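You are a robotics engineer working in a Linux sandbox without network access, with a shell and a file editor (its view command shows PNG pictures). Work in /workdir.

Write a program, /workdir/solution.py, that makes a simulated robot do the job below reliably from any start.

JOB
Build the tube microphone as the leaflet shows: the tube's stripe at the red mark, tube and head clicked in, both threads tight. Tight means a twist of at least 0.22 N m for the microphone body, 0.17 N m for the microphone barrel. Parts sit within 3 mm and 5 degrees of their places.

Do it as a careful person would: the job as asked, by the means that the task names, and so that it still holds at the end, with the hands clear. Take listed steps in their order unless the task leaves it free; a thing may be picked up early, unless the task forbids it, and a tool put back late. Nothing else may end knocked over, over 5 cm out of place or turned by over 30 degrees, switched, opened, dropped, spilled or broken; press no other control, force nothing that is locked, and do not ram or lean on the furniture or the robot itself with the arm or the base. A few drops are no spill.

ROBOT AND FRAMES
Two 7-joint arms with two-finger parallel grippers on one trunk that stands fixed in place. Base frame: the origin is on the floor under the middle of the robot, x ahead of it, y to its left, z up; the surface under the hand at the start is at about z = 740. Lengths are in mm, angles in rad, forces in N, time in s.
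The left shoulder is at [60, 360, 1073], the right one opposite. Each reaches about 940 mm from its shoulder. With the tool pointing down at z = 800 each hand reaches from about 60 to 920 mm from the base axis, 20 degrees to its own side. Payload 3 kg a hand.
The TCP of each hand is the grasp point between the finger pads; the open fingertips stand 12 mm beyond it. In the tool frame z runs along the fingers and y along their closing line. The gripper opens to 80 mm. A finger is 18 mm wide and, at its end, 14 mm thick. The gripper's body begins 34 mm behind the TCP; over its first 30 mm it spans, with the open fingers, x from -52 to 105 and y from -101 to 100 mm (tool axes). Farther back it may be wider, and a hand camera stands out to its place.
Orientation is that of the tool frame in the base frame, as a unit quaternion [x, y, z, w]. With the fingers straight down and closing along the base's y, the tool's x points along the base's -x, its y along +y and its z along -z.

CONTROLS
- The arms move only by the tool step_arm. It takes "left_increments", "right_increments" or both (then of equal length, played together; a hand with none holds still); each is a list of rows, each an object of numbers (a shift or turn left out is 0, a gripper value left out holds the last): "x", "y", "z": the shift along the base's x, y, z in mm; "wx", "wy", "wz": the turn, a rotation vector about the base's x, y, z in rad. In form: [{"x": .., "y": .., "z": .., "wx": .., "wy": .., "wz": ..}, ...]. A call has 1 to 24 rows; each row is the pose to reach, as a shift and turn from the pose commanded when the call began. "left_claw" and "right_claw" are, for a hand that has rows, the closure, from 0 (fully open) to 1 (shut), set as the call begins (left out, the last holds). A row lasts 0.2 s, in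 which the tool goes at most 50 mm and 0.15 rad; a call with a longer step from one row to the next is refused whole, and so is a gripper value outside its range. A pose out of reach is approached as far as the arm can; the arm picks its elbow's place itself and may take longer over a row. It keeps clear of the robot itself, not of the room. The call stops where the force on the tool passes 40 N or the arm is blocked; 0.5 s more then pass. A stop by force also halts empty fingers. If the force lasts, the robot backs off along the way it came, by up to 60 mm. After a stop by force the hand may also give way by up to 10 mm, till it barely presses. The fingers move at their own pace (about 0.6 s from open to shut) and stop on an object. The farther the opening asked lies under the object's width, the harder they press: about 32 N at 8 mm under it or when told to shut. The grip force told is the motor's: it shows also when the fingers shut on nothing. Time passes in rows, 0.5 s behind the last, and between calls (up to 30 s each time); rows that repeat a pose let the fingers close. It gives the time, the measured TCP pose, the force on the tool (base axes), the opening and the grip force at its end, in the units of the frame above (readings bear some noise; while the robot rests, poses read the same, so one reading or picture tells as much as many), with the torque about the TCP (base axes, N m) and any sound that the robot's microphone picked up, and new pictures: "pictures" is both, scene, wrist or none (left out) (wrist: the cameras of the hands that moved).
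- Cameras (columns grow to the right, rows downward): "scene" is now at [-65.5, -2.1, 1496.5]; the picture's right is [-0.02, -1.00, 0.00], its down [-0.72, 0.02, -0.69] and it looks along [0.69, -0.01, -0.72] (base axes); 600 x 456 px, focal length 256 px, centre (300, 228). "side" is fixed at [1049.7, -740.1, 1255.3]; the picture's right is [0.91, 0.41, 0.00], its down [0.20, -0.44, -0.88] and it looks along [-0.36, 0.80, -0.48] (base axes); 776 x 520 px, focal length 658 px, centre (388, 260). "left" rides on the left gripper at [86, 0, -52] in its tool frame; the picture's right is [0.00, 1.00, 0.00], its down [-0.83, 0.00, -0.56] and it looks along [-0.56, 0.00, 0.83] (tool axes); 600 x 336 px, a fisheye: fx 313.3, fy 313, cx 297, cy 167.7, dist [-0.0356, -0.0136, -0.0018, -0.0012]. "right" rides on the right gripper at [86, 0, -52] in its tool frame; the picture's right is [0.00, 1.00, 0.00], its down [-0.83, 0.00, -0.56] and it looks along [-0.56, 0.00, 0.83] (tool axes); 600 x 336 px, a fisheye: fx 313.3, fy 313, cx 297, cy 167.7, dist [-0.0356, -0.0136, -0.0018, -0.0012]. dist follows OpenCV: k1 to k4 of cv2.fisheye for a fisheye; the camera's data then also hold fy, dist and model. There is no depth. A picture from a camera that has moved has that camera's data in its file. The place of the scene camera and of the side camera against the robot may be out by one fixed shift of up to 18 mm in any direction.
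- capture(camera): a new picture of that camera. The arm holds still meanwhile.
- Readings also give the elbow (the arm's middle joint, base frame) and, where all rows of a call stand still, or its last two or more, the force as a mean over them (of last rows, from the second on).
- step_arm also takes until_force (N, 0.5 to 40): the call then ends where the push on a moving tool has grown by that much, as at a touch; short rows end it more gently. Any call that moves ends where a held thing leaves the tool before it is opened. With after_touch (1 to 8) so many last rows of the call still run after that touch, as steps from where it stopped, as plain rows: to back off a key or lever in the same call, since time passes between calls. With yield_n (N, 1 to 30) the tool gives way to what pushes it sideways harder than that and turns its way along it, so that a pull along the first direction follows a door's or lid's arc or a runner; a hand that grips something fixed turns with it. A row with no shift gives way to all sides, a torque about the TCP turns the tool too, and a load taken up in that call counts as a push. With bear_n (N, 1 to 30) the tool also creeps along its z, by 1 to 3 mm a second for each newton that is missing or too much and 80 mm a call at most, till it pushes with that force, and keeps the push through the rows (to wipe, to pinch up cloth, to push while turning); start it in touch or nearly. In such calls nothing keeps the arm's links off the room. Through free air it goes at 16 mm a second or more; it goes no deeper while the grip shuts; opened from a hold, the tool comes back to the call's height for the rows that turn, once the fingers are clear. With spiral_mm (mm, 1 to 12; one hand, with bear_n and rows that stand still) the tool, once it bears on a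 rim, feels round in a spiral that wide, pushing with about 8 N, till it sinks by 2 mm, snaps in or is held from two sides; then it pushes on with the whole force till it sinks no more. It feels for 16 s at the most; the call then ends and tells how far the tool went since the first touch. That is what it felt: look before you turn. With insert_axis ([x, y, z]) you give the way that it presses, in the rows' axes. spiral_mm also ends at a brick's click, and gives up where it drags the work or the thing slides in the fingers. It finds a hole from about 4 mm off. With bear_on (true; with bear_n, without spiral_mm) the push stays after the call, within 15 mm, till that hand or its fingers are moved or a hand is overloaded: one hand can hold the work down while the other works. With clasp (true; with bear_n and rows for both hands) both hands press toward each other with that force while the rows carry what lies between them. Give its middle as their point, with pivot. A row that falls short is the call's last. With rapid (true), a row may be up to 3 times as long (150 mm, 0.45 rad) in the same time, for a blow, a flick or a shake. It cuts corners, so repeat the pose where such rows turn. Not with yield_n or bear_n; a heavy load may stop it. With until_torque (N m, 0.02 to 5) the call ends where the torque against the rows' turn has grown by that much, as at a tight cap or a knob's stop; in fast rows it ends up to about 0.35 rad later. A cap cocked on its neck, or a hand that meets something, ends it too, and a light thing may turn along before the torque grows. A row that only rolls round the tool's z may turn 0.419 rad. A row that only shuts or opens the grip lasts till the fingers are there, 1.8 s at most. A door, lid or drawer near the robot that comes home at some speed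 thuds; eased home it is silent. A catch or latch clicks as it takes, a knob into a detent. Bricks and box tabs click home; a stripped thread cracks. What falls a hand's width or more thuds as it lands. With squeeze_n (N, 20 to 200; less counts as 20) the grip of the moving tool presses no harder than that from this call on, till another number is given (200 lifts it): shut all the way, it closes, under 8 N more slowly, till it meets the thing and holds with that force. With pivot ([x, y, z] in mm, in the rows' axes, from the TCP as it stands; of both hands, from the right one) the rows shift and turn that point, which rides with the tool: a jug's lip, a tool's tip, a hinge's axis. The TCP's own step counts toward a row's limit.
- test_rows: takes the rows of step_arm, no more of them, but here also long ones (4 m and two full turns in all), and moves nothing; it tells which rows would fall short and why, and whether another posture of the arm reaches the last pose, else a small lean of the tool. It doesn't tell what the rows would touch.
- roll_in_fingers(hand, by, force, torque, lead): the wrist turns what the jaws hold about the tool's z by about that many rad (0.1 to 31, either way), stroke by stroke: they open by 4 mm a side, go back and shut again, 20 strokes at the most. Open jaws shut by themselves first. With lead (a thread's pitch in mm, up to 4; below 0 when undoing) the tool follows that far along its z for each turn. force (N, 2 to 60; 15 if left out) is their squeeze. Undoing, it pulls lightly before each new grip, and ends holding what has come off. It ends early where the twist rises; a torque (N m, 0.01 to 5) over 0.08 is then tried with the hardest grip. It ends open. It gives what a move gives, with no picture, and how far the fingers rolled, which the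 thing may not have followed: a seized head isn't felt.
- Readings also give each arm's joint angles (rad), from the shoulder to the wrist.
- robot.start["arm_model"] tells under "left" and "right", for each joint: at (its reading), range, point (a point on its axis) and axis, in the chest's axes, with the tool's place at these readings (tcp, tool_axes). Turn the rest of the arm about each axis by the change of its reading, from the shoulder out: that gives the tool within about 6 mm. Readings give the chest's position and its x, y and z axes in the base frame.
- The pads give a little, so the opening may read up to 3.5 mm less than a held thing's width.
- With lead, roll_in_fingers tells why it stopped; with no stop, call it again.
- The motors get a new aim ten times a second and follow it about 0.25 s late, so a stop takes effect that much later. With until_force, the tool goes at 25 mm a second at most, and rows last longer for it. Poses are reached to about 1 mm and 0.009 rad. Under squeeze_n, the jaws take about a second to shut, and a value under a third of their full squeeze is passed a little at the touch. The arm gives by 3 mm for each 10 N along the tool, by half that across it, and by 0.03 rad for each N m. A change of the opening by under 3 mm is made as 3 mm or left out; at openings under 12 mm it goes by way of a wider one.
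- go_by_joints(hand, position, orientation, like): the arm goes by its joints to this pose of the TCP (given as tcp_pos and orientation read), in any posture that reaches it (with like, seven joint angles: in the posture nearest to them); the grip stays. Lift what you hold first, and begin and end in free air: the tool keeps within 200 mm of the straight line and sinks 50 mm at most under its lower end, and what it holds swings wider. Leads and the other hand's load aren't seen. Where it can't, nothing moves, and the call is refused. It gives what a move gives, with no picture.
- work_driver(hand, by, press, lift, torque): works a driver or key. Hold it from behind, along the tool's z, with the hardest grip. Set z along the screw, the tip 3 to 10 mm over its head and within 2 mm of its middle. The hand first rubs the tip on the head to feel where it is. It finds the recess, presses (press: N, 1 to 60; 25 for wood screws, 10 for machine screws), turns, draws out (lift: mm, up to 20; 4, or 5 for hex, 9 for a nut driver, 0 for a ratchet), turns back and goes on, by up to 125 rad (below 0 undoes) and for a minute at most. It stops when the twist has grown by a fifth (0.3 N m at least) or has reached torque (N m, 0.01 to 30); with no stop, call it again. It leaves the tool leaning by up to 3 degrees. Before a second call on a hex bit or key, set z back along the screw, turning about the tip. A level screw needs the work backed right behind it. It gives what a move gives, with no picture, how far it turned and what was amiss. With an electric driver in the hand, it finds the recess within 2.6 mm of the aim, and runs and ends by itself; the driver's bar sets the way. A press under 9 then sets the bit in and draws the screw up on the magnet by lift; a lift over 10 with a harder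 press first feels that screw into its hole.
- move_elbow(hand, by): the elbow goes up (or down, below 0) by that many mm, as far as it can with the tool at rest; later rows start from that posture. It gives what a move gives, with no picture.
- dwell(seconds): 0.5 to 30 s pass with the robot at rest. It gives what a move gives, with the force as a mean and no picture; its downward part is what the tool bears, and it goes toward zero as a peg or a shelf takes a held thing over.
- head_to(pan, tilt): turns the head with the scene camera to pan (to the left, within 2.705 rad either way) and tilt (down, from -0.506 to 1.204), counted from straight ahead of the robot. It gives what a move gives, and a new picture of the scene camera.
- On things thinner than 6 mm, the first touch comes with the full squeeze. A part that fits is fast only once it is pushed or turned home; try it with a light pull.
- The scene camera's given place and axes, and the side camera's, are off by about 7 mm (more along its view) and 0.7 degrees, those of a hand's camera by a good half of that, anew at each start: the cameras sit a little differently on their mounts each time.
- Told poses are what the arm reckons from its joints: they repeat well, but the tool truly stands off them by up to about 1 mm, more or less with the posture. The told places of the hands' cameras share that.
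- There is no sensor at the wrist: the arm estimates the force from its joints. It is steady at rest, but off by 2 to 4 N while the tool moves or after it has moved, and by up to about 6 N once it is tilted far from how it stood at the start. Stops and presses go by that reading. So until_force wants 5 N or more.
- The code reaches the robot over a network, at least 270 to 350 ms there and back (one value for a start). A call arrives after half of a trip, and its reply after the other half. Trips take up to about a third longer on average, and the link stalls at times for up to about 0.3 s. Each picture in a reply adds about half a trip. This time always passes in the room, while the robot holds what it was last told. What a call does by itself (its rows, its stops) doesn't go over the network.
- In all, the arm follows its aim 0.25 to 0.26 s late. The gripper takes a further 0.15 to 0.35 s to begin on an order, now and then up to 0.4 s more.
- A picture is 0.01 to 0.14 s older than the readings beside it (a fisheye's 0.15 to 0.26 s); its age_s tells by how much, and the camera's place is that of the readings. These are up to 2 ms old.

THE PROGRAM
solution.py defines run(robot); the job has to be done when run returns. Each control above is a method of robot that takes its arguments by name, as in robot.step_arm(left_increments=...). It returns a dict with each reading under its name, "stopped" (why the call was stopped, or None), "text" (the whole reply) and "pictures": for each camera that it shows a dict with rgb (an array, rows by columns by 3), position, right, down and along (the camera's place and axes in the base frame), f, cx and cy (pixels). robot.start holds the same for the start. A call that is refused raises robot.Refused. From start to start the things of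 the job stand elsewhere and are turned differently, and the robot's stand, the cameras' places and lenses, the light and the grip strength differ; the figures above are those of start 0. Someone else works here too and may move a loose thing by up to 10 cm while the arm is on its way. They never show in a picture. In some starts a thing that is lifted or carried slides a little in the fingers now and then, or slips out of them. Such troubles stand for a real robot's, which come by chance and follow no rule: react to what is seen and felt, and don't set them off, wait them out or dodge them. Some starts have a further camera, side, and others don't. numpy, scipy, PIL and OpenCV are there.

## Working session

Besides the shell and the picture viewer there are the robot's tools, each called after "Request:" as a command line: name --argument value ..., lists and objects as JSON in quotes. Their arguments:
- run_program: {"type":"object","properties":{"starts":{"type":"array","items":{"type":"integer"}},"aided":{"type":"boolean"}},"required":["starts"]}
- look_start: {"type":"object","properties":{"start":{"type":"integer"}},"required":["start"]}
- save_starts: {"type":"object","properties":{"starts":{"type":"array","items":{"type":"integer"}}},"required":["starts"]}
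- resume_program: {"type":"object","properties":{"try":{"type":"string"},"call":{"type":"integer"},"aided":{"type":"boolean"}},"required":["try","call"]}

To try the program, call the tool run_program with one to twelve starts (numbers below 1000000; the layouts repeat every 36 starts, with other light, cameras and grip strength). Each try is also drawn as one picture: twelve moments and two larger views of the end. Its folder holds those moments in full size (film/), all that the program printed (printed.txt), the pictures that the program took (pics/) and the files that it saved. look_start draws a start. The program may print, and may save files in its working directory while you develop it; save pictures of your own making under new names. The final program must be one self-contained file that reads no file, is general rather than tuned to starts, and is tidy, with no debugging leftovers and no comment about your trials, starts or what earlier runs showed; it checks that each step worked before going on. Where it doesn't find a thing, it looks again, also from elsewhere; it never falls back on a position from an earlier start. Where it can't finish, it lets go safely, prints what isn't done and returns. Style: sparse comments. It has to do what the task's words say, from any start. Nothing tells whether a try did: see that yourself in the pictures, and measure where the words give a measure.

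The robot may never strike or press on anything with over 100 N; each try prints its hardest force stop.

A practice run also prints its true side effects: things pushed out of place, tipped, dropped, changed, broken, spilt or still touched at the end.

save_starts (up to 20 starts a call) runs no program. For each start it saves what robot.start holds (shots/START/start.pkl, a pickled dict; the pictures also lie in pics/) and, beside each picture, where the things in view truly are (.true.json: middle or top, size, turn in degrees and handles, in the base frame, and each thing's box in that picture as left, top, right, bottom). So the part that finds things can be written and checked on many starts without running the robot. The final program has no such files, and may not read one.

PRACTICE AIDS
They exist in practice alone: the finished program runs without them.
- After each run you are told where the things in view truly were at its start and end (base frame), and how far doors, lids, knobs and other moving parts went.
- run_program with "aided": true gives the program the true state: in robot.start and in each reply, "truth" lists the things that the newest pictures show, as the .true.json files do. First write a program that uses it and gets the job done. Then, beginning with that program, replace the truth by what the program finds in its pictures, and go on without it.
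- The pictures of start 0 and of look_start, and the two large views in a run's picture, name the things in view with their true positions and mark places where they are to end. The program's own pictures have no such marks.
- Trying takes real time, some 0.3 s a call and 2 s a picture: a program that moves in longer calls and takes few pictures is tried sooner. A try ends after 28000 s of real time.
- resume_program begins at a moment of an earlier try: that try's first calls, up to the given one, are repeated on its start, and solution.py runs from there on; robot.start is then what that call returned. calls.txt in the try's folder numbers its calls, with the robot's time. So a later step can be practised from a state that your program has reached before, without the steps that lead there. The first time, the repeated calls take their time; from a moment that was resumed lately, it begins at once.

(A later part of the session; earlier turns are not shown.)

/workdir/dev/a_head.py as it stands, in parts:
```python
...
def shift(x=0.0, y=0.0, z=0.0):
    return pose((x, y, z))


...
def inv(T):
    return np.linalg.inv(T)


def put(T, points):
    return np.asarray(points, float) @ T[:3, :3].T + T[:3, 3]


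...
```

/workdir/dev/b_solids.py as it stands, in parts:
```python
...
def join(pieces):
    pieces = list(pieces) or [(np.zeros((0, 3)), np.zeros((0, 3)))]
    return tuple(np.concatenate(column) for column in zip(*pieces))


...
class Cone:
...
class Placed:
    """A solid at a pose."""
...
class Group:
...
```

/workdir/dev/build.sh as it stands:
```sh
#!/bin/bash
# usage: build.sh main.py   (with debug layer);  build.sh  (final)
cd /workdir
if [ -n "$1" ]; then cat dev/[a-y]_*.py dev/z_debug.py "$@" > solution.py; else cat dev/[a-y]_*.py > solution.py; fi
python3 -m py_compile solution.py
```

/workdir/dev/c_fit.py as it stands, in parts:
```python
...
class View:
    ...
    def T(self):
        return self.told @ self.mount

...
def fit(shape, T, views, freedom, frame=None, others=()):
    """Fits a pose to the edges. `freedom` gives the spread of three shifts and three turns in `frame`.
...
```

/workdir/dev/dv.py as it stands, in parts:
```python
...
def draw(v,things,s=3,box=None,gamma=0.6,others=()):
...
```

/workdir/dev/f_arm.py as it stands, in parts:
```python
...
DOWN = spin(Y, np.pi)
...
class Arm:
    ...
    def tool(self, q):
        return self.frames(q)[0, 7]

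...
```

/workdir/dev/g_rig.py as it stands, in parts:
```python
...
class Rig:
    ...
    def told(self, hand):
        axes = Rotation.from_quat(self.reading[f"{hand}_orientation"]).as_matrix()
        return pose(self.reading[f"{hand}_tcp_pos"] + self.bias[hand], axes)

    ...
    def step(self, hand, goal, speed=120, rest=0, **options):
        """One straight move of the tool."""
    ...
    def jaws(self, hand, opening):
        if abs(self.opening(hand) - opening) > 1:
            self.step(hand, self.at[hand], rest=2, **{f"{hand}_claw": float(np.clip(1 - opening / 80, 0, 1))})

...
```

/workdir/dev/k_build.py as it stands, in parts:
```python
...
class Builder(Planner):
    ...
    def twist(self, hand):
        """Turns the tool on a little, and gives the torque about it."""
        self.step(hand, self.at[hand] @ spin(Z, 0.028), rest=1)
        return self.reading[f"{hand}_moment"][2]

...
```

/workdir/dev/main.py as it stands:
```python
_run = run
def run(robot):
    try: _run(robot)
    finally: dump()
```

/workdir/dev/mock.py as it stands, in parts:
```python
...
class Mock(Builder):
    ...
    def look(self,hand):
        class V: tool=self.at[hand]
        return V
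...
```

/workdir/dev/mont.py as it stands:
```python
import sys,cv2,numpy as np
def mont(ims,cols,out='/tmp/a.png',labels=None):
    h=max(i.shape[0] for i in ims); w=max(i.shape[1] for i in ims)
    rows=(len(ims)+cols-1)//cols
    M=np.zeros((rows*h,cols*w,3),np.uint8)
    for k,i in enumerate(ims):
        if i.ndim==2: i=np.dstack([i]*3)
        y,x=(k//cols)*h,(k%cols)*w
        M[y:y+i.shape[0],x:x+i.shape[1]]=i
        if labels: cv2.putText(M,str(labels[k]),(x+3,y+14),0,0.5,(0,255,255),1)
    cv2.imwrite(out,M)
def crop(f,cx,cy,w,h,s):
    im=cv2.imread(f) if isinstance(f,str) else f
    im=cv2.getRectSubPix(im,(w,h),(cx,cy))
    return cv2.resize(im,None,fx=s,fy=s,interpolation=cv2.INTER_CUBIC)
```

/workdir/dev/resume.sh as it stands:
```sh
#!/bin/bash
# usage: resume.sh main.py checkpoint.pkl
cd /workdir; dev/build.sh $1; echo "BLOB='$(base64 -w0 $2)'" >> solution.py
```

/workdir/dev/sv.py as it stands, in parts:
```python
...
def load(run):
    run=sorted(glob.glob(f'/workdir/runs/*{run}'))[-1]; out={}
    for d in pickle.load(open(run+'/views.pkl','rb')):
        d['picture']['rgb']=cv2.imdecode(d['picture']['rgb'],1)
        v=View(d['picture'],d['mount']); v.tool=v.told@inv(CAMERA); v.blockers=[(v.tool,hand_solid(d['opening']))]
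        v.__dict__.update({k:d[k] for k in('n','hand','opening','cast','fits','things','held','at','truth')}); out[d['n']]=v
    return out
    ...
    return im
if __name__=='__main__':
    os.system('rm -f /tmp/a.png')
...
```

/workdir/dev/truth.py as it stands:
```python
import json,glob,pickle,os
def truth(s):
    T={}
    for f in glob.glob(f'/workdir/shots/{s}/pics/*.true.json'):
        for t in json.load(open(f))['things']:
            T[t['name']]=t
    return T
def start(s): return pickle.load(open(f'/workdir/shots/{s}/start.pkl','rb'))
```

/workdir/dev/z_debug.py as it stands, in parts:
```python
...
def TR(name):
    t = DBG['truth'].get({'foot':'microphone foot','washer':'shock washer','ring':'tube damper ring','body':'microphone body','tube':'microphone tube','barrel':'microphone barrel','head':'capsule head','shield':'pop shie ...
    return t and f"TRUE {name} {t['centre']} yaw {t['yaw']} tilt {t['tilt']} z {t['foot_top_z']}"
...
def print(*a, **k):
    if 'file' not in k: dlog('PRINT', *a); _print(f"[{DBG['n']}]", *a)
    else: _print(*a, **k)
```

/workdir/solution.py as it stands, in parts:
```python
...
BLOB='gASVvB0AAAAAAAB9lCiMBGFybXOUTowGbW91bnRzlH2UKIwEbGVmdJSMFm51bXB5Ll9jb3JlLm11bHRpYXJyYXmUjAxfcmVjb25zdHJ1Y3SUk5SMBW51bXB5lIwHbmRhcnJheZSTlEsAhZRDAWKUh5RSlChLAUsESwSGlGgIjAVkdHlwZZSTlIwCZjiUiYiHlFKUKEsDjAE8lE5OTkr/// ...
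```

```bash
cd /workdir/dev; cat > main_x.py <<'E'
def run(robot):
    import base64
    st = pickle.loads(base64.b64decode(BLOB)); robot.start.update({k: v for k, v in st['model'].items() if k not in robot.start})
    job = Builder(robot); hand = 'left'
    def say(tag):
        r = job.reading; T = job.told(hand)
        print(tag, T[:3, 3].round(1), 'F', r[hand + '_ft_force'], 'M', r[hand + '_moment'], 'w', r[hand + '_grip_width'], r[hand + '_finger_force'])
    def tr():
        job.look(hand); print(TR('foot'), TR('body'))
    say('start'); tr()
    for _ in range(3): job.twist(hand); say('idle')
    job.step(hand, job.at[hand], rest=8, left_claw=1.0, squeeze_n=22); say('shut'); tr()
    for _ in range(9): job.twist(hand); say('tw')
    tr()
    job.step(hand, job.at[hand], rest=2, left_claw=0.15, squeeze_n=200); say('open')
    job.jaws(hand, 49); say('49')
    for _ in range(4): job.twist(hand); say('tw')
    tr()
E
./resume.sh dev/main_x.py runs/022_start145/cp_135_body.pkl; head -3 ../runs/030_start145/calls.txt; sed -n '159,163p' ../runs/022_start145/calls.txt | cut -c1-200
```

```text
1 1.3 s step_arm
2 2.5 s step_arm
3 4.6 s go_by_joints
159 323.5 s step_arm
160 388.1 s roll_in_fingers
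161 437.4 s roll_in_fingers
162 438.4 s step_arm
163 439.6 s step_arm
```

Request:
resume_program --try "022_start145" --call 161 --aided true

```text
start 145: the program ran to its end; ended at 466 s after 23 calls; force stops 0; side effects: tm body is still touched; picture: runs/031_start145/film.png
truly, at the start (base frame, mm): microphone foot middle [753.0, 7.0, 762.0], turned -158.0 degrees; shock washer middle [668.0, -393.0, 747.0], turned -153.0 degrees; tube damper ring middle [492.0, 207.0, 746.0], turned 101.0 degrees; pop shield middle [590.0, 282.0, 852.0], turned 90.0 degrees; microphone body middle [598.0, -80.0, 764.0], turned -50.0 degrees; microphone tube middle [690.0, 137.0, 756.0], turned -44.0 degrees; microphone barrel middle [687.0, -202.0, 766.0], turned 160.0 degrees; capsule head middle [759.0, 164.0, 765.0], turned -96.0 degrees; leaflet middle [367.0, -62.0, 873.0], turned 92.0 degrees
truly, at the end (base frame, mm): microphone foot middle [686.0, -9.0, 762.0], turned 148.0 degrees; shock washer middle [711.0, -25.0, 766.0], turned -122.0 degrees; tube damper ring middle [492.0, 207.0, 746.0], turned 101.0 degrees; pop shield middle [590.0, 282.0, 852.0], turned 90.0 degrees; microphone body middle [711.0, -25.0, 797.0], turned -57.0 degrees; microphone tube middle [690.0, 137.0, 756.0], turned -44.0 degrees; microphone barrel middle [687.0, -202.0, 766.0], turned 160.0 degrees; capsule head middle [759.0, 164.0, 765.0], turned -96.0 degrees; leaflet middle [367.0, -62.0, 873.0], turned 92.0 degrees; drum head middle [440.0, -705.0, 809.0], turned -90.0 degrees
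[0] start [711.7 -25.8 792.8] F [-0.9, -0.5, -0.9] M [0.05, -0.09, 0.16] w 65.9 0.1
[1] TRUE foot [686.0, -9.0, 762.0] yaw 148.0 tilt 0 z [740.0, 785.0] TRUE body [711.0, -25.0, 797.0] yaw -52.0 tilt 0 z [773.0, 821.0]
[2] idle [711.2 -25.1 792.9] F [-1.4, 0.2, -0.3] M [-0.27, -0.13, 0.13] w 65.9 0.0
[3] idle [711.  -24.2 792.9] F [-2.0, -0.3, 0.5] M [-0.18, -0.22, 0.14] w 65.9 0.1
[4] idle [711.  -24.5 793.2] F [-1.0, 0.2, -0.4] M [-0.22, -0.02, 0.27] w 65.9 0.1
[5] shut [711.  -24.6 793. ] F [-1.5, -0.5, -0.3] M [-0.23, -0.71, 0.63] w 51.4 22.2
[6] TRUE foot [686.0, -9.0, 762.0] yaw 148.0 tilt 0 z [740.0, 785.0] TRUE body [711.0, -25.0, 797.0] yaw -52.0 tilt 0 z [773.0, 821.0]
[7] tw [711.  -24.9 792.8] F [-1.7, -0.5, 0.3] M [-0.16, 0.09, 0.28] w 51.4 22.3
[8] tw [711.  -24.9 792.8] F [-1.4, -0.1, 2.9] M [-0.14, 0.57, 0.28] w 51.4 22.7
[9] tw [710.9 -25.5 792.9] F [-0.9, -2.5, 0.3] M [-0.01, -0.63, 0.58] w 51.8 23.5
[10] tw [710.9 -26.  793. ] F [-1.9, -2.6, 2.2] M [-0.08, 0.71, 0.39] w 51.8 23.7
[11] tw [710.9 -26.2 792.9] F [-2.0, -3.6, 0.5] M [-0.45, -0.44, 0.83] w 51.8 24.3
[12] tw [710.9 -26.4 792.9] F [-3.1, -3.0, 1.7] M [-0.26, -0.2, 0.51] w 51.8 24.7
[13] tw [710.8 -26.4 793. ] F [-1.9, -2.4, -0.2] M [-0.36, -0.78, 0.67] w 52.2 23.9
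[14] tw [710.8 -25.9 793. ] F [0.1, -2.8, -0.1] M [-0.31, 0.31, 0.62] w 52.2 24.3
[15] tw [710.7 -26.  793. ] F [-0.8, -4.1, 0.8] M [-0.15, -0.74, 0.64] w 51.8 24.0
[16] TRUE foot [686.0, -9.0, 762.0] yaw 148.0 tilt 0 z [740.0, 785.0] TRUE body [711.0, -25.0, 797.0] yaw -57.0 tilt 0 z [773.0, 821.0]
[17] open [710.7 -25.3 793. ] F [-1.3, -0.2, 0.9] M [-0.1, -0.12, 0.27] w 68.1 0.1
[18] 49 [710.7 -25.3 793. ] F [-1.1, -0.8, 1.0] M [-0.16, -0.61, 0.47] w 51.8 17.4
[19] tw [710.6 -25.8 793. ] F [-0.8, -3.7, 0.6] M [0.0, -0.26, 0.45] w 51.8 17.8
[20] tw [710.6 -25.9 793.2] F [-2.8, -2.2, 1.4] M [-0.33, -0.41, 0.29] w 51.8 17.2
[21] tw [710.7 -25.3 793.3] F [-5.8, -1.0, 1.6] M [-0.25, -0.34, 0.27] w 51.8 17.3
[22] tw [710.6 -24.5 793.2] F [-2.5, -2.4, 1.7] M [-0.23, -0.29, 0.24] w 51.8 17.8
[23] TRUE foot [686.0, -9.0, 762.0] yaw 148.0 tilt 0 z [740.0, 785.0] TRUE body [711.0, -25.0, 797.0] yaw -57.0 tilt 0 z [773.0, 821.0]
```

```bash
cd /workdir/dev; cat dv.py | head -60; cat > Tslide.py <<'E'
exec(open('sv.py').read().split("if __name__")[0])
NM={'foot':'microphone foot','washer':'shock washer','ring':'tube damper ring','body':'microphone body','tube':'microphone tube','barrel':'microphone barrel','head':'capsule head','shield':'pop shield'}
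for run in sys.argv[1:]:
    try: V=load(run)
    except Exception as e: print(run,e); continue
    last=None; row=[]
    for n,v in V.items():
        if not v.held: continue
        holder=next(iter(v.held)); name,grip=v.held[holder]; t=v.truth.get(NM[name])
        if not t: continue
        c=put(inv(v.at[holder]),t['centre'])
        if last!=(name,holder):
            if row: print(run[-3:],last,' '.join(row))
            row=[]; last=(name,holder); pc=None
        if pc is None or np.linalg.norm(c-pc)>1.5: row.append(f'{n}:{c.round(0).astype(int).tolist()}'); pc=c
    if row: print(run[-3:],last,' '.join(row))
E
python3 Tslide.py 020_start1{08,09,10,11,12,13} 022_start1{44,45,47,48,50,51,52,53} | cut -c1-230
```

```text
import sys,glob,pickle,json,os
sys.path.insert(0,'/workdir/dev')
from mont import *
from truth import truth,start
for _f in sorted(glob.glob('/workdir/dev/[a-y]_*.py')): exec(compile(open(_f).read(),_f,'exec'))
np.set_printoptions(precision=2,suppress=True,linewidth=170)
def draw(v,things,s=3,box=None,gamma=0.6,others=()):
    im=(255*(v.picture['rgb'][...,::-1]/255)**gamma).astype('uint8')
    uvs=[v.project(put(T,visible_outline(v,sh,T,others)[0])) for T,sh in things]
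    if box is None: x0,y0,x1,y1=0,0,*v.size
    elif isinstance(box,int):
        c=v.project(things[0][0][:3,3]) if not len(uvs[0]) else (uvs[0].min(0)+uvs[0].max(0))/2
        x0=int(np.clip(c[0]-box/2,0,v.size[0]-box)); y0=int(np.clip(c[1]-box/2,0,v.size[1]-box)); x1,y1=x0+box,y0+box
    else: x0,y0,x1,y1=box
    im=cv2.resize(im[y0:y1,x0:x1],None,fx=s,fy=s,interpolation=cv2.INTER_CUBIC)
    for uv in uvs:
        for u in uv: cv2.circle(im,tuple(int(k) for k in ((u-(x0,y0)+.5)*s-.5)*16),12,(0,255,255),-1,cv2.LINE_AA,4)
    return im
from scipy.optimize import minimize
d2r=np.radians
def survey_views(start_no):
    f=sorted(glob.glob(f'/workdir/runs/*start{start_no}/survey.pkl'))[-1]
    V={'left':[],'right':[],'scene':[]}
    for h,p,o in pickle.load(open(f,'rb')):
        v=View(p); v.hand=h
        if h!='scene': v.tool=v.told@inv(CAMERA); v.blockers=[(v.tool,hand_solid(o))]; v.opening=o
        V[h].append(v)
    return V
def tpose(t,dyaw=0): return shift(t['centre'][0],t['centre'][1],740)@spin(Z,d2r(t['yaw']+dyaw))
def edge_score(shape,T,views,w=0.6):
    s=[]
    for v in views:
        p,n=visible_outline(v,shape,T)
        if len(p):
            uv=v.project(put(T,p)); s.append(np.sqrt(np.minimum(contrast(sample(v.logs,uv+w*n)-sample(v.logs,uv-w*n)),0.3)))
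    return np.concatenate(s).mean() if s else 0
def tune(make,params,items,span=2.0,rounds=2,keys=None):
    """items: [[T,views,freedom]]"""
    params=dict(params)
    for r in range(rounds):
        for k in keys or params:
            xs=params[k]+np.linspace(-span,span,13)
            sc=np.array([np.mean([edge_score(make(**{**params,k:x}),T,vs) for T,vs,_ in items]) for x in xs])
            i=int(np.clip(sc.argmax(),1,11)); den=sc[i-1]+sc[i+1]-2*sc[i]
            params[k]=round(float(xs[i]+np.clip((sc[i-1]-sc[i+1])/(2*den-1e-12),-1,1)*(xs[1]-xs[0])),2)
        for it in items: it[0]=fit(make(**params),it[0],it[1],it[2])[0]
        span*=0.5
    return params
def triang(obs):
    """obs: [(view,(u,v))]"""
    from scipy.optimize import least_squares
    r=least_squares(lambda p:np.concatenate([v.project(p)-uv for v,uv in obs]),obs[0][0].eye+200*obs[0][0].T[:3,2]); return r.x,abs(r.fun).max()
NAMES={'foot':'microphone foot','washer':'shock washer','ring':'tube damper ring','body':'microphone body','tube':'microphone tube','barrel':'microphone barrel','head':'capsule head','shield':'pop shield','leaflet':'leaflet'}
FLAT=[20,20,1e-3,1e-5,1e-5,1]
def close_views(s):
    f=sorted(glob.glob(f'/workdir/runs/*start{s}/close.pkl'))[-1]; out=[]
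    for n,h,p,o,t in pickle.load(open(f,'rb')):
        v=View(p); v.hand=h; v.tool=v.told@inv(CAMERA); v.blockers=[(v.tool,hand_solid(o))]; v.opening=o; v.part={b:a for a,b in NAMES.items()}[n]; v.t=t; out.append(v)
    return out
def lie(x,y,z,heading,tilt): return shift(x,y,z)@spin(Z,heading)@spin(Y,tilt)
108 ('washer', 'right') 142:[-1, 0, 5]
108 ('body', 'right') 170:[1, 0, -4]
108 ('tube', 'left') 213:[-13, 0, 2]
108 ('tube', 'right') 229:[1, -2, 16] 233:[-1, -1, 16] 235:[0, 0, 15] 241:[2, 1, 15] 253:[1, 0, 16]
108 ('ring', 'right') 279:[1, 0, 8] 289:[-1, 0, 6]
108 ('barrel', 'right') 336:[-27, 0, 1]
108 ('barrel', 'left') 351:[0, -1, 25] 360:[0, 1, 24]
108 ('head', 'left') 631:[-10, 8, 3]
108 ('head', 'right') 663:[-20, 0, 6]
108 ('head', 'left') 677:[-1, 0, 13] 686:[0, 0, 12]
108 ('shield', 'left') 712:[0, 1, 102]
109 ('washer', 'right') 71:[-1, 0, 5]
110 ('washer', 'right') 48:[0, 0, 7]
110 ('body', 'right') 129:[0, 0, -4]
110 ('tube', 'left') 176:[-15, 0, 2]
110 ('tube', 'right') 189:[1, -1, 15] 191:[-1, 0, 15] 193:[1, 0, 15]
110 ('ring', 'left') 241:[3, -1, 9]
110 ('barrel', 'right') 273:[-25, 0, 2]
110 ('barrel', 'left') 288:[1, 0, 25] 294:[-1, 0, 24]
110 ('head', 'right') 381:[-20, 0, 1]
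110 ('head', 'left') 395:[0, -1, 13]
110 ('shield', 'left') 427:[0, -1, 102]
111 ('washer', 'right') 130:[0, 0, 6]
111 ('body', 'right') 155:[-1, -1, -5]
111 ('tube', 'right') 203:[-13, 0, 2]
111 ('tube', 'left') 217:[4, -1, 15] 219:[4, 1, 15] 223:[2, 3, 16] 227:[-1, 0, 16] 229:[-1, -1, 16] 231:[3, -2, 15] 239:[0, 0, 16]
111 ('ring', 'left') 264:[-2, 1, 7]
111 ('barrel', 'left') 294:[-27, 1, 4]
111 ('barrel', 'right') 307:[0, -1, 25]
111 ('head', 'left') 360:[-20, 2, -3]
111 ('head', 'right') 373:[-1, 1, 13] 381:[0, -1, 12]
111 ('shield', 'left') 422:[-2, 2, 102]
112 ('washer', 'left') 196:[0, 1, 6]
113 ('washer', 'right') 43:[0, -1, 6]
113 ('body', 'right') 68:[0, 0, -3]
113 ('tube', 'right') 119:[-14, -1, 1]
113 ('tube', 'left') 132:[0, -1, 16] 138:[1, 0, 15] 140:[0, -1, 16]
113 ('ring', 'right') 184:[1, 1, 7]
113 ('barrel', 'right') 222:[-27, 0, 1]
113 ('barrel', 'left') 238:[-1, 0, 25]
113 ('head', 'right') 322:[-11, 0, 3]
113 ('head', 'left') 353:[-20, 1, 5]
113 ('head', 'right') 367:[1, 1, 13] 376:[0, 0, 13]
113 ('shield', 'right') 401:[1, 0, 102]
144 ('washer', 'right') 119:[-1, 0, 6]
144 ('body', 'right') 183:[0, 0, -4]
144 ('tube', 'left') 226:[-13, 0, 1]
144 ('tube', 'right') 242:[2, 0, 17] 250:[0, 0, 18] 256:[0, 1, 17] 258:[2, 0, 17]
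144 ('ring', 'right') 292:[2, 0, 8]
144 ('barrel', 'right') 320:[-27, 0, 2]
144 ('barrel', 'left') 336:[-1, -1, 23] 345:[-1, 0, 24]
144 ('head', 'left') 384:[-10, 7, 3]
144 ('head', 'right') 415:[-20, 0, 3]
144 ('head', 'left') 429:[-1, 0, 11]
144 ('shield', 'left') 464:[0, -1, 102]
145 ('washer', 'right') 125:[0, 0, 7]
145 ('body', 'left') 153:[-1, 0, -4]
145 ('tube', 'left') 292:[-14, 0, 0]
145 ('tube', 'right') 305:[2, -1, 16] 315:[1, 1, 16]
145 ('ring', 'left') 360:[-1, 0, 7]
145 ('barrel', 'right') 491:[-25, 0, 1]
145 ('barrel', 'left') 506:[0, -1, 25] 513:[-1, 1, 25]
145 ('head', 'left') 557:[-22, 0, 1]
145 ('head', 'right') 570:[0, 0, 11]
145 ('shield', 'left') 603:[-1, -1, 102]
147 ('washer', 'right') 132:[-1, 0, 6]
147 ('body', 'right') 158:[1, 0, -4]
147 ('tube', 'right') 198:[-14, 0, 0]
147 ('tube', 'left') 213:[2, 0, 14] 219:[1, 0, 15]
147 ('ring', 'left') 262:[0, 0, 7]
147 ('barrel', 'left') 288:[-27, 0, 5]
147 ('barrel', 'right') 301:[0, 1, 24]
147 ('head', 'left') 361:[-21, 1, -2]
147 ('head', 'right') 374:[0, 1, 14] 380:[0, 0, 12]
147 ('shield', 'left') 408:[-1, 1, 102]
148 ('washer', 'left') 62:[1, 0, 7]
148 ('body', 'right') 91:[0, 1, -4]
148 ('tube', 'left') 133:[-10, 0, 17]
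148 ('tube', 'right') 148:[10, -3, 16] 152:[8, 0, 16] 163:[13, 1, 16] 179:[10, 0, 16] 184:[11, -2, 16] 188:[10, -1, 15] 190:[9, 0, 16] 194:[11, 1, 16] 196:[12, 0, 16]
148 ('tube', 'left') 261:[-13, 0, 0]
148 ('tube', 'right') 274:[2, -2, 16] 276:[0, -2, 16] 280:[-1, 0, 16] 282:[0, 2, 16] 284:[2, 2, 16] 288:[2, 0, 16] 296:[0, 1, 16]
148 ('ring', 'left') 327:[0, 0, 8]
148 ('barrel', 'right') 356:[-26, 1, 0]
148 ('barrel', 'left') 369:[0, -1, 25]
148 ('head', 'left') 426:[-20, -1, 2]
148 ('head', 'right') 439:[2, 2, 10] 444:[-1, 1, 11]
148 ('shield', 'left') 473:[1, 0, 102]
150 ('washer', 'left') 52:[-1, -1, 6]
150 ('body', 'left') 78:[1, 1, -4]
150 ('tube', 'right') 121:[-13, -1, 1]
150 ('tube', 'left') 140:[1, 1, 16] 160:[3, -1, 16] 168:[2, 1, 16] 174:[1, -1, 16]
150 ('ring', 'left') 208:[-1, 0, 8]
150 ('barrel', 'left') 235:[-26, 0, 1]
150 ('barrel', 'right') 248:[-2, 1, 26] 260:[-1, 0, 25]
150 ('head', 'right') 300:[-21, -1, 0]
150 ('head', 'left') 315:[0, 0, 13] 322:[1, 1, 12]
150 ('shield', 'right') 352:[0, -1, 102] 364:[-3, 0, 101] 393:[-1, 0, 100] 407:[-2, 1, 100]
151 ('washer', 'left') 44:[0, 1, 7]
151 ('body', 'left') 69:[0, -1, -4]
151 ('tube', 'left') 114:[-13, 0, 0]
151 ('tube', 'right') 130:[2, 1, 16] 140:[1, -1, 16]
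151 ('ring', 'right') 178:[-1, 0, 7]
151 ('barrel', 'right') 231:[-26, 0, 0]
151 ('barrel', 'left') 245:[1, -1, 25]
151 ('head', 'left') 291:[-12, 3, -1]
151 ('head', 'right') 318:[10, 0, 4] 341:[-21, 0, 0]
151 ('head', 'left') 358:[0, 0, 13]
151 ('shield', 'left') 394:[-1, 0, 102] 409:[-1, -1, 102] 418:[-1, 0, 101] 429:[1, 0, 101] 452:[0, -1, 100] 474:[-2, 0, 100]
151 ('shield', 'right') 513:[-1, 0, -1]
152 ('washer', 'right') 41:[0, 1, 6]
152 ('body', 'right') 66:[2, 0, -4]
152 ('tube', 'right') 175:[-12, 0, -1]
152 ('tube', 'left') 189:[3, 2, 18] 193:[1, 1, 17] 197:[1, -1, 17] 199:[2, -2, 17] 201:[3, -1, 18] 211:[1, 1, 17] 229:[3, 1, 18] 231:[1, 1, 18] 235:[1, 0, 18] 239:[2, -1, 17] 245:[3, 1, 17] 250:[1, 0, 17] 254:[2, 1, 18] 260:[1, 0,
152 ('ring', 'right') 388:[2, 0, 12] 392:[2, 1, 14]
152 ('barrel', 'right') 430:[-24, 0, -3]
152 ('barrel', 'left') 446:[1, -1, 26] 453:[-1, 0, 25]
152 ('head', 'right') 497:[-20, 0, 0]
152 ('head', 'left') 512:[1, -1, 15] 518:[-1, -1, 13]
152 ('shield', 'right') 550:[1, -1, 101]
```

```bash
cd /workdir/dev; cat > Tring.py <<'E'
exec(open('sv.py').read().split("if __name__")[0])
ims=[];lab=[]
def oval(sx,sy): return Group(Placed(np.diag([sx,sy,1,1.]),Cone(0,12,19.5,bore=13.5)))
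for run in sys.argv[1:]:
    V=load(run); seen_=0
    for n,v in V.items():
        if v.hand not in v.held or v.held[v.hand][0]!='ring': continue
        seen_+=1
        if seen_>2: break
        grip=shift(z=13)@DOWN; t=v.truth['tube damper ring']; c=put(inv(v.tool),t['centre'])
        out=[]
        for sx in (1,1.04,1.08,1.12):
            sh=oval(sx,(v.opening+1)/39)
            T,s=fit(sh,v.tool@grip,[v],(3,.2,3,1e-4,1e-4,1e-4),v.tool)
            out.append(f'{sx}: {put(inv(v.tool)@T,6*Z).round(1)} {s:.2f}')
            if sx==1.08 and seen_==1: ims.append(draw(v,[(T,sh)],2,(180,60,420,300))); lab.append(run[-3:])
        print(run[-3:],n,v.opening,c.round(1),*out)
mont(ims,4,labels=lab)
E
python3 Tring.py 020_start1{08,10,11,13} 022_start1{44,45,47,48,50,51,52}
```

```text
108 279 35.2 [ 1.3 -0.1  7.8] 1: [-2.8  0.  11.9] 0.26 1.04: [-1.2 -0.   8.3] 0.32 1.08: [-0.8 -0.   7.1] 0.29 1.12: [-1.2 -0.   6.8] 0.26
108 281 35.2 [1.2 0.4 8.7] 1: [-2.1  0.  11.6] 0.30 1.04: [-2.9 -0.  12.1] 0.30 1.08: [-3.7 -0.  12.4] 0.28 1.12: [-1.3 -0.1  7.2] 0.34
110 241 34.5 [ 3.4 -0.6  8.6] 1: [2.3 0.  4. ] 0.43 1.04: [2.6 0.1 2.6] 0.43 1.08: [2.  0.  2.6] 0.41 1.12: [ 1.9 -0.   2. ] 0.39
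110 243 34.5 [ 3.4 -0.2  9.1] 1: [3.2 0.  3. ] 0.46 1.04: [ 3.5 -0.   1.9] 0.42 1.08: [2.2 0.  2.5] 0.46 1.12: [ 3.  -0.   1.2] 0.37
111 264 34.8 [-2.4  0.9  7.3] 1: [-1.2  0.   7.3] 0.57 1.04: [-2.3 -0.   7.7] 0.62 1.08: [-3.4  0.   8.3] 0.54 1.12: [-4.1  0.   9. ] 0.46
111 266 34.8 [-1.9  0.6  7.3] 1: [-0.2  0.   6.4] 0.40 1.04: [-2.2 -0.   7.8] 0.52 1.08: [-3.2 -0.   8.3] 0.50 1.12: [-4.5 -0.   9.1] 0.46
113 184 35.4 [1.3 0.6 6.7] 1: [-0.7 -0.   7.3] 0.59 1.04: [-1.7 -0.   7.6] 0.54 1.08: [-2.4 -0.   7.6] 0.53 1.12: [-3.   0.   7.7] 0.44
113 186 35.4 [0.5 0.5 7.1] 1: [-0.8 -0.   7.3] 0.50 1.04: [-1.8 -0.   7.8] 0.44 1.08: [-2.7 -0.   8.2] 0.47 1.12: [-2.9 -0.   7.7] 0.46
144 292 34.5 [ 1.9 -0.4  7.9] 1: [-0.6 -0.   8.4] 0.32 1.04: [-1.1 -0.   8.5] 0.25 1.08: [3.5 0.  2.2] 0.30 1.12: [3.5 0.  1.6] 0.39
144 294 34.5 [1.6 0.  7.7] 1: [-2.1  0.  12. ] 0.27 1.04: [-2.9  0.  12.5] 0.28 1.08: [ 2.4 -0.   3.3] 0.30 1.12: [-0.  -0.   6.2] 0.25
145 360 35.5 [-0.5 -0.5  7. ] 1: [-1.6 -0.   8.2] 0.60 1.04: [-1.9 -0.   7.7] 0.53 1.08: [-3.4  0.   8.8] 0.51 1.12: [-4.4  0.   9.8] 0.40
145 362 35.5 [-1.  -0.8  7.7] 1: [-1.5 -0.   8.1] 0.52 1.04: [-2.3 -0.   8.3] 0.41 1.08: [-3.  -0.   8.7] 0.42 1.12: [-4.3  0.   9.8] 0.39
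147 262 35.3 [-0.4  0.3  7.1] 1: [-0.4  0.   7.6] 0.58 1.04: [-0.8 -0.   7.3] 0.55 1.08: [-2.4 -0.   8.4] 0.50 1.12: [-3.9 -0.   9.6] 0.39
147 264 35.3 [-0.3 -0.1  8.1] 1: [-0.3 -0.   7.6] 0.49 1.04: [-0.7 -0.   7.3] 0.50 1.08: [-2.3 -0.   8.4] 0.47 1.12: [-3.8 -0.   9.6] 0.46
148 327 34.6 [0.1 0.  7.7] 1: [-0.6 -0.1  7.7] 0.56 1.04: [-2.3 -0.1  8.8] 0.61 1.08: [-3.4 -0.1  9.4] 0.52 1.12: [-4.  -0.1  9.9] 0.48
148 329 34.6 [-0.2 -0.1  7.3] 1: [-0.5 -0.1  7.7] 0.56 1.04: [-2.  -0.1  8.6] 0.56 1.08: [-3.3 -0.   9.7] 0.58 1.12: [-4.2 -0.  10. ] 0.51
150 208 34.8 [-1.2  0.2  7.5] 1: [-0.4  0.   7.3] 0.44 1.04: [-0.5 -0.   6.9] 0.57 1.08: [-1.8 -0.   7.6] 0.49 1.12: [-2.9 -0.   8.1] 0.30
150 210 34.8 [-1.6  0.3  7.9] 1: [-0.8  0.   7.8] 0.50 1.04: [-0.5 -0.   6.9] 0.48 1.08: [-1.5  0.   7.5] 0.48 1.12: [-2.7  0.   8.1] 0.35
151 178 35.0 [-1.  -0.   7.4] 1: [-0.4  0.   7.3] 0.48 1.04: [-1.8 -0.   8. ] 0.58 1.08: [-3.7  0.   9.5] 0.54 1.12: [-4.4 -0.  10.3] 0.42
151 180 35.0 [-1.2 -0.3  7.7] 1: [-1.4 -0.   8.2] 0.56 1.04: [-2.  -0.   8.3] 0.56 1.08: [-3.2 -0.   9.2] 0.51 1.12: [-4.7 -0.  10.4] 0.48
152 388 35.6 [ 1.7  0.4 12.3] 1: [ 1.5 -0.1 11. ] 0.63 1.04: [ 0.1 -0.  11.7] 0.45 1.08: [-0.7 -0.1 11.9] 0.40 1.12: [-1.7 -0.  12.9] 0.33
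152 390 35.6 [ 2.1  0.7 13.1] 1: [ 1.1 -0.  12. ] 0.61 1.04: [ 0.2 -0.  12.4] 0.53 1.08: [-0.2 -0.  12.2] 0.50 1.12: [-1.6 -0.  13.3] 0.36
```

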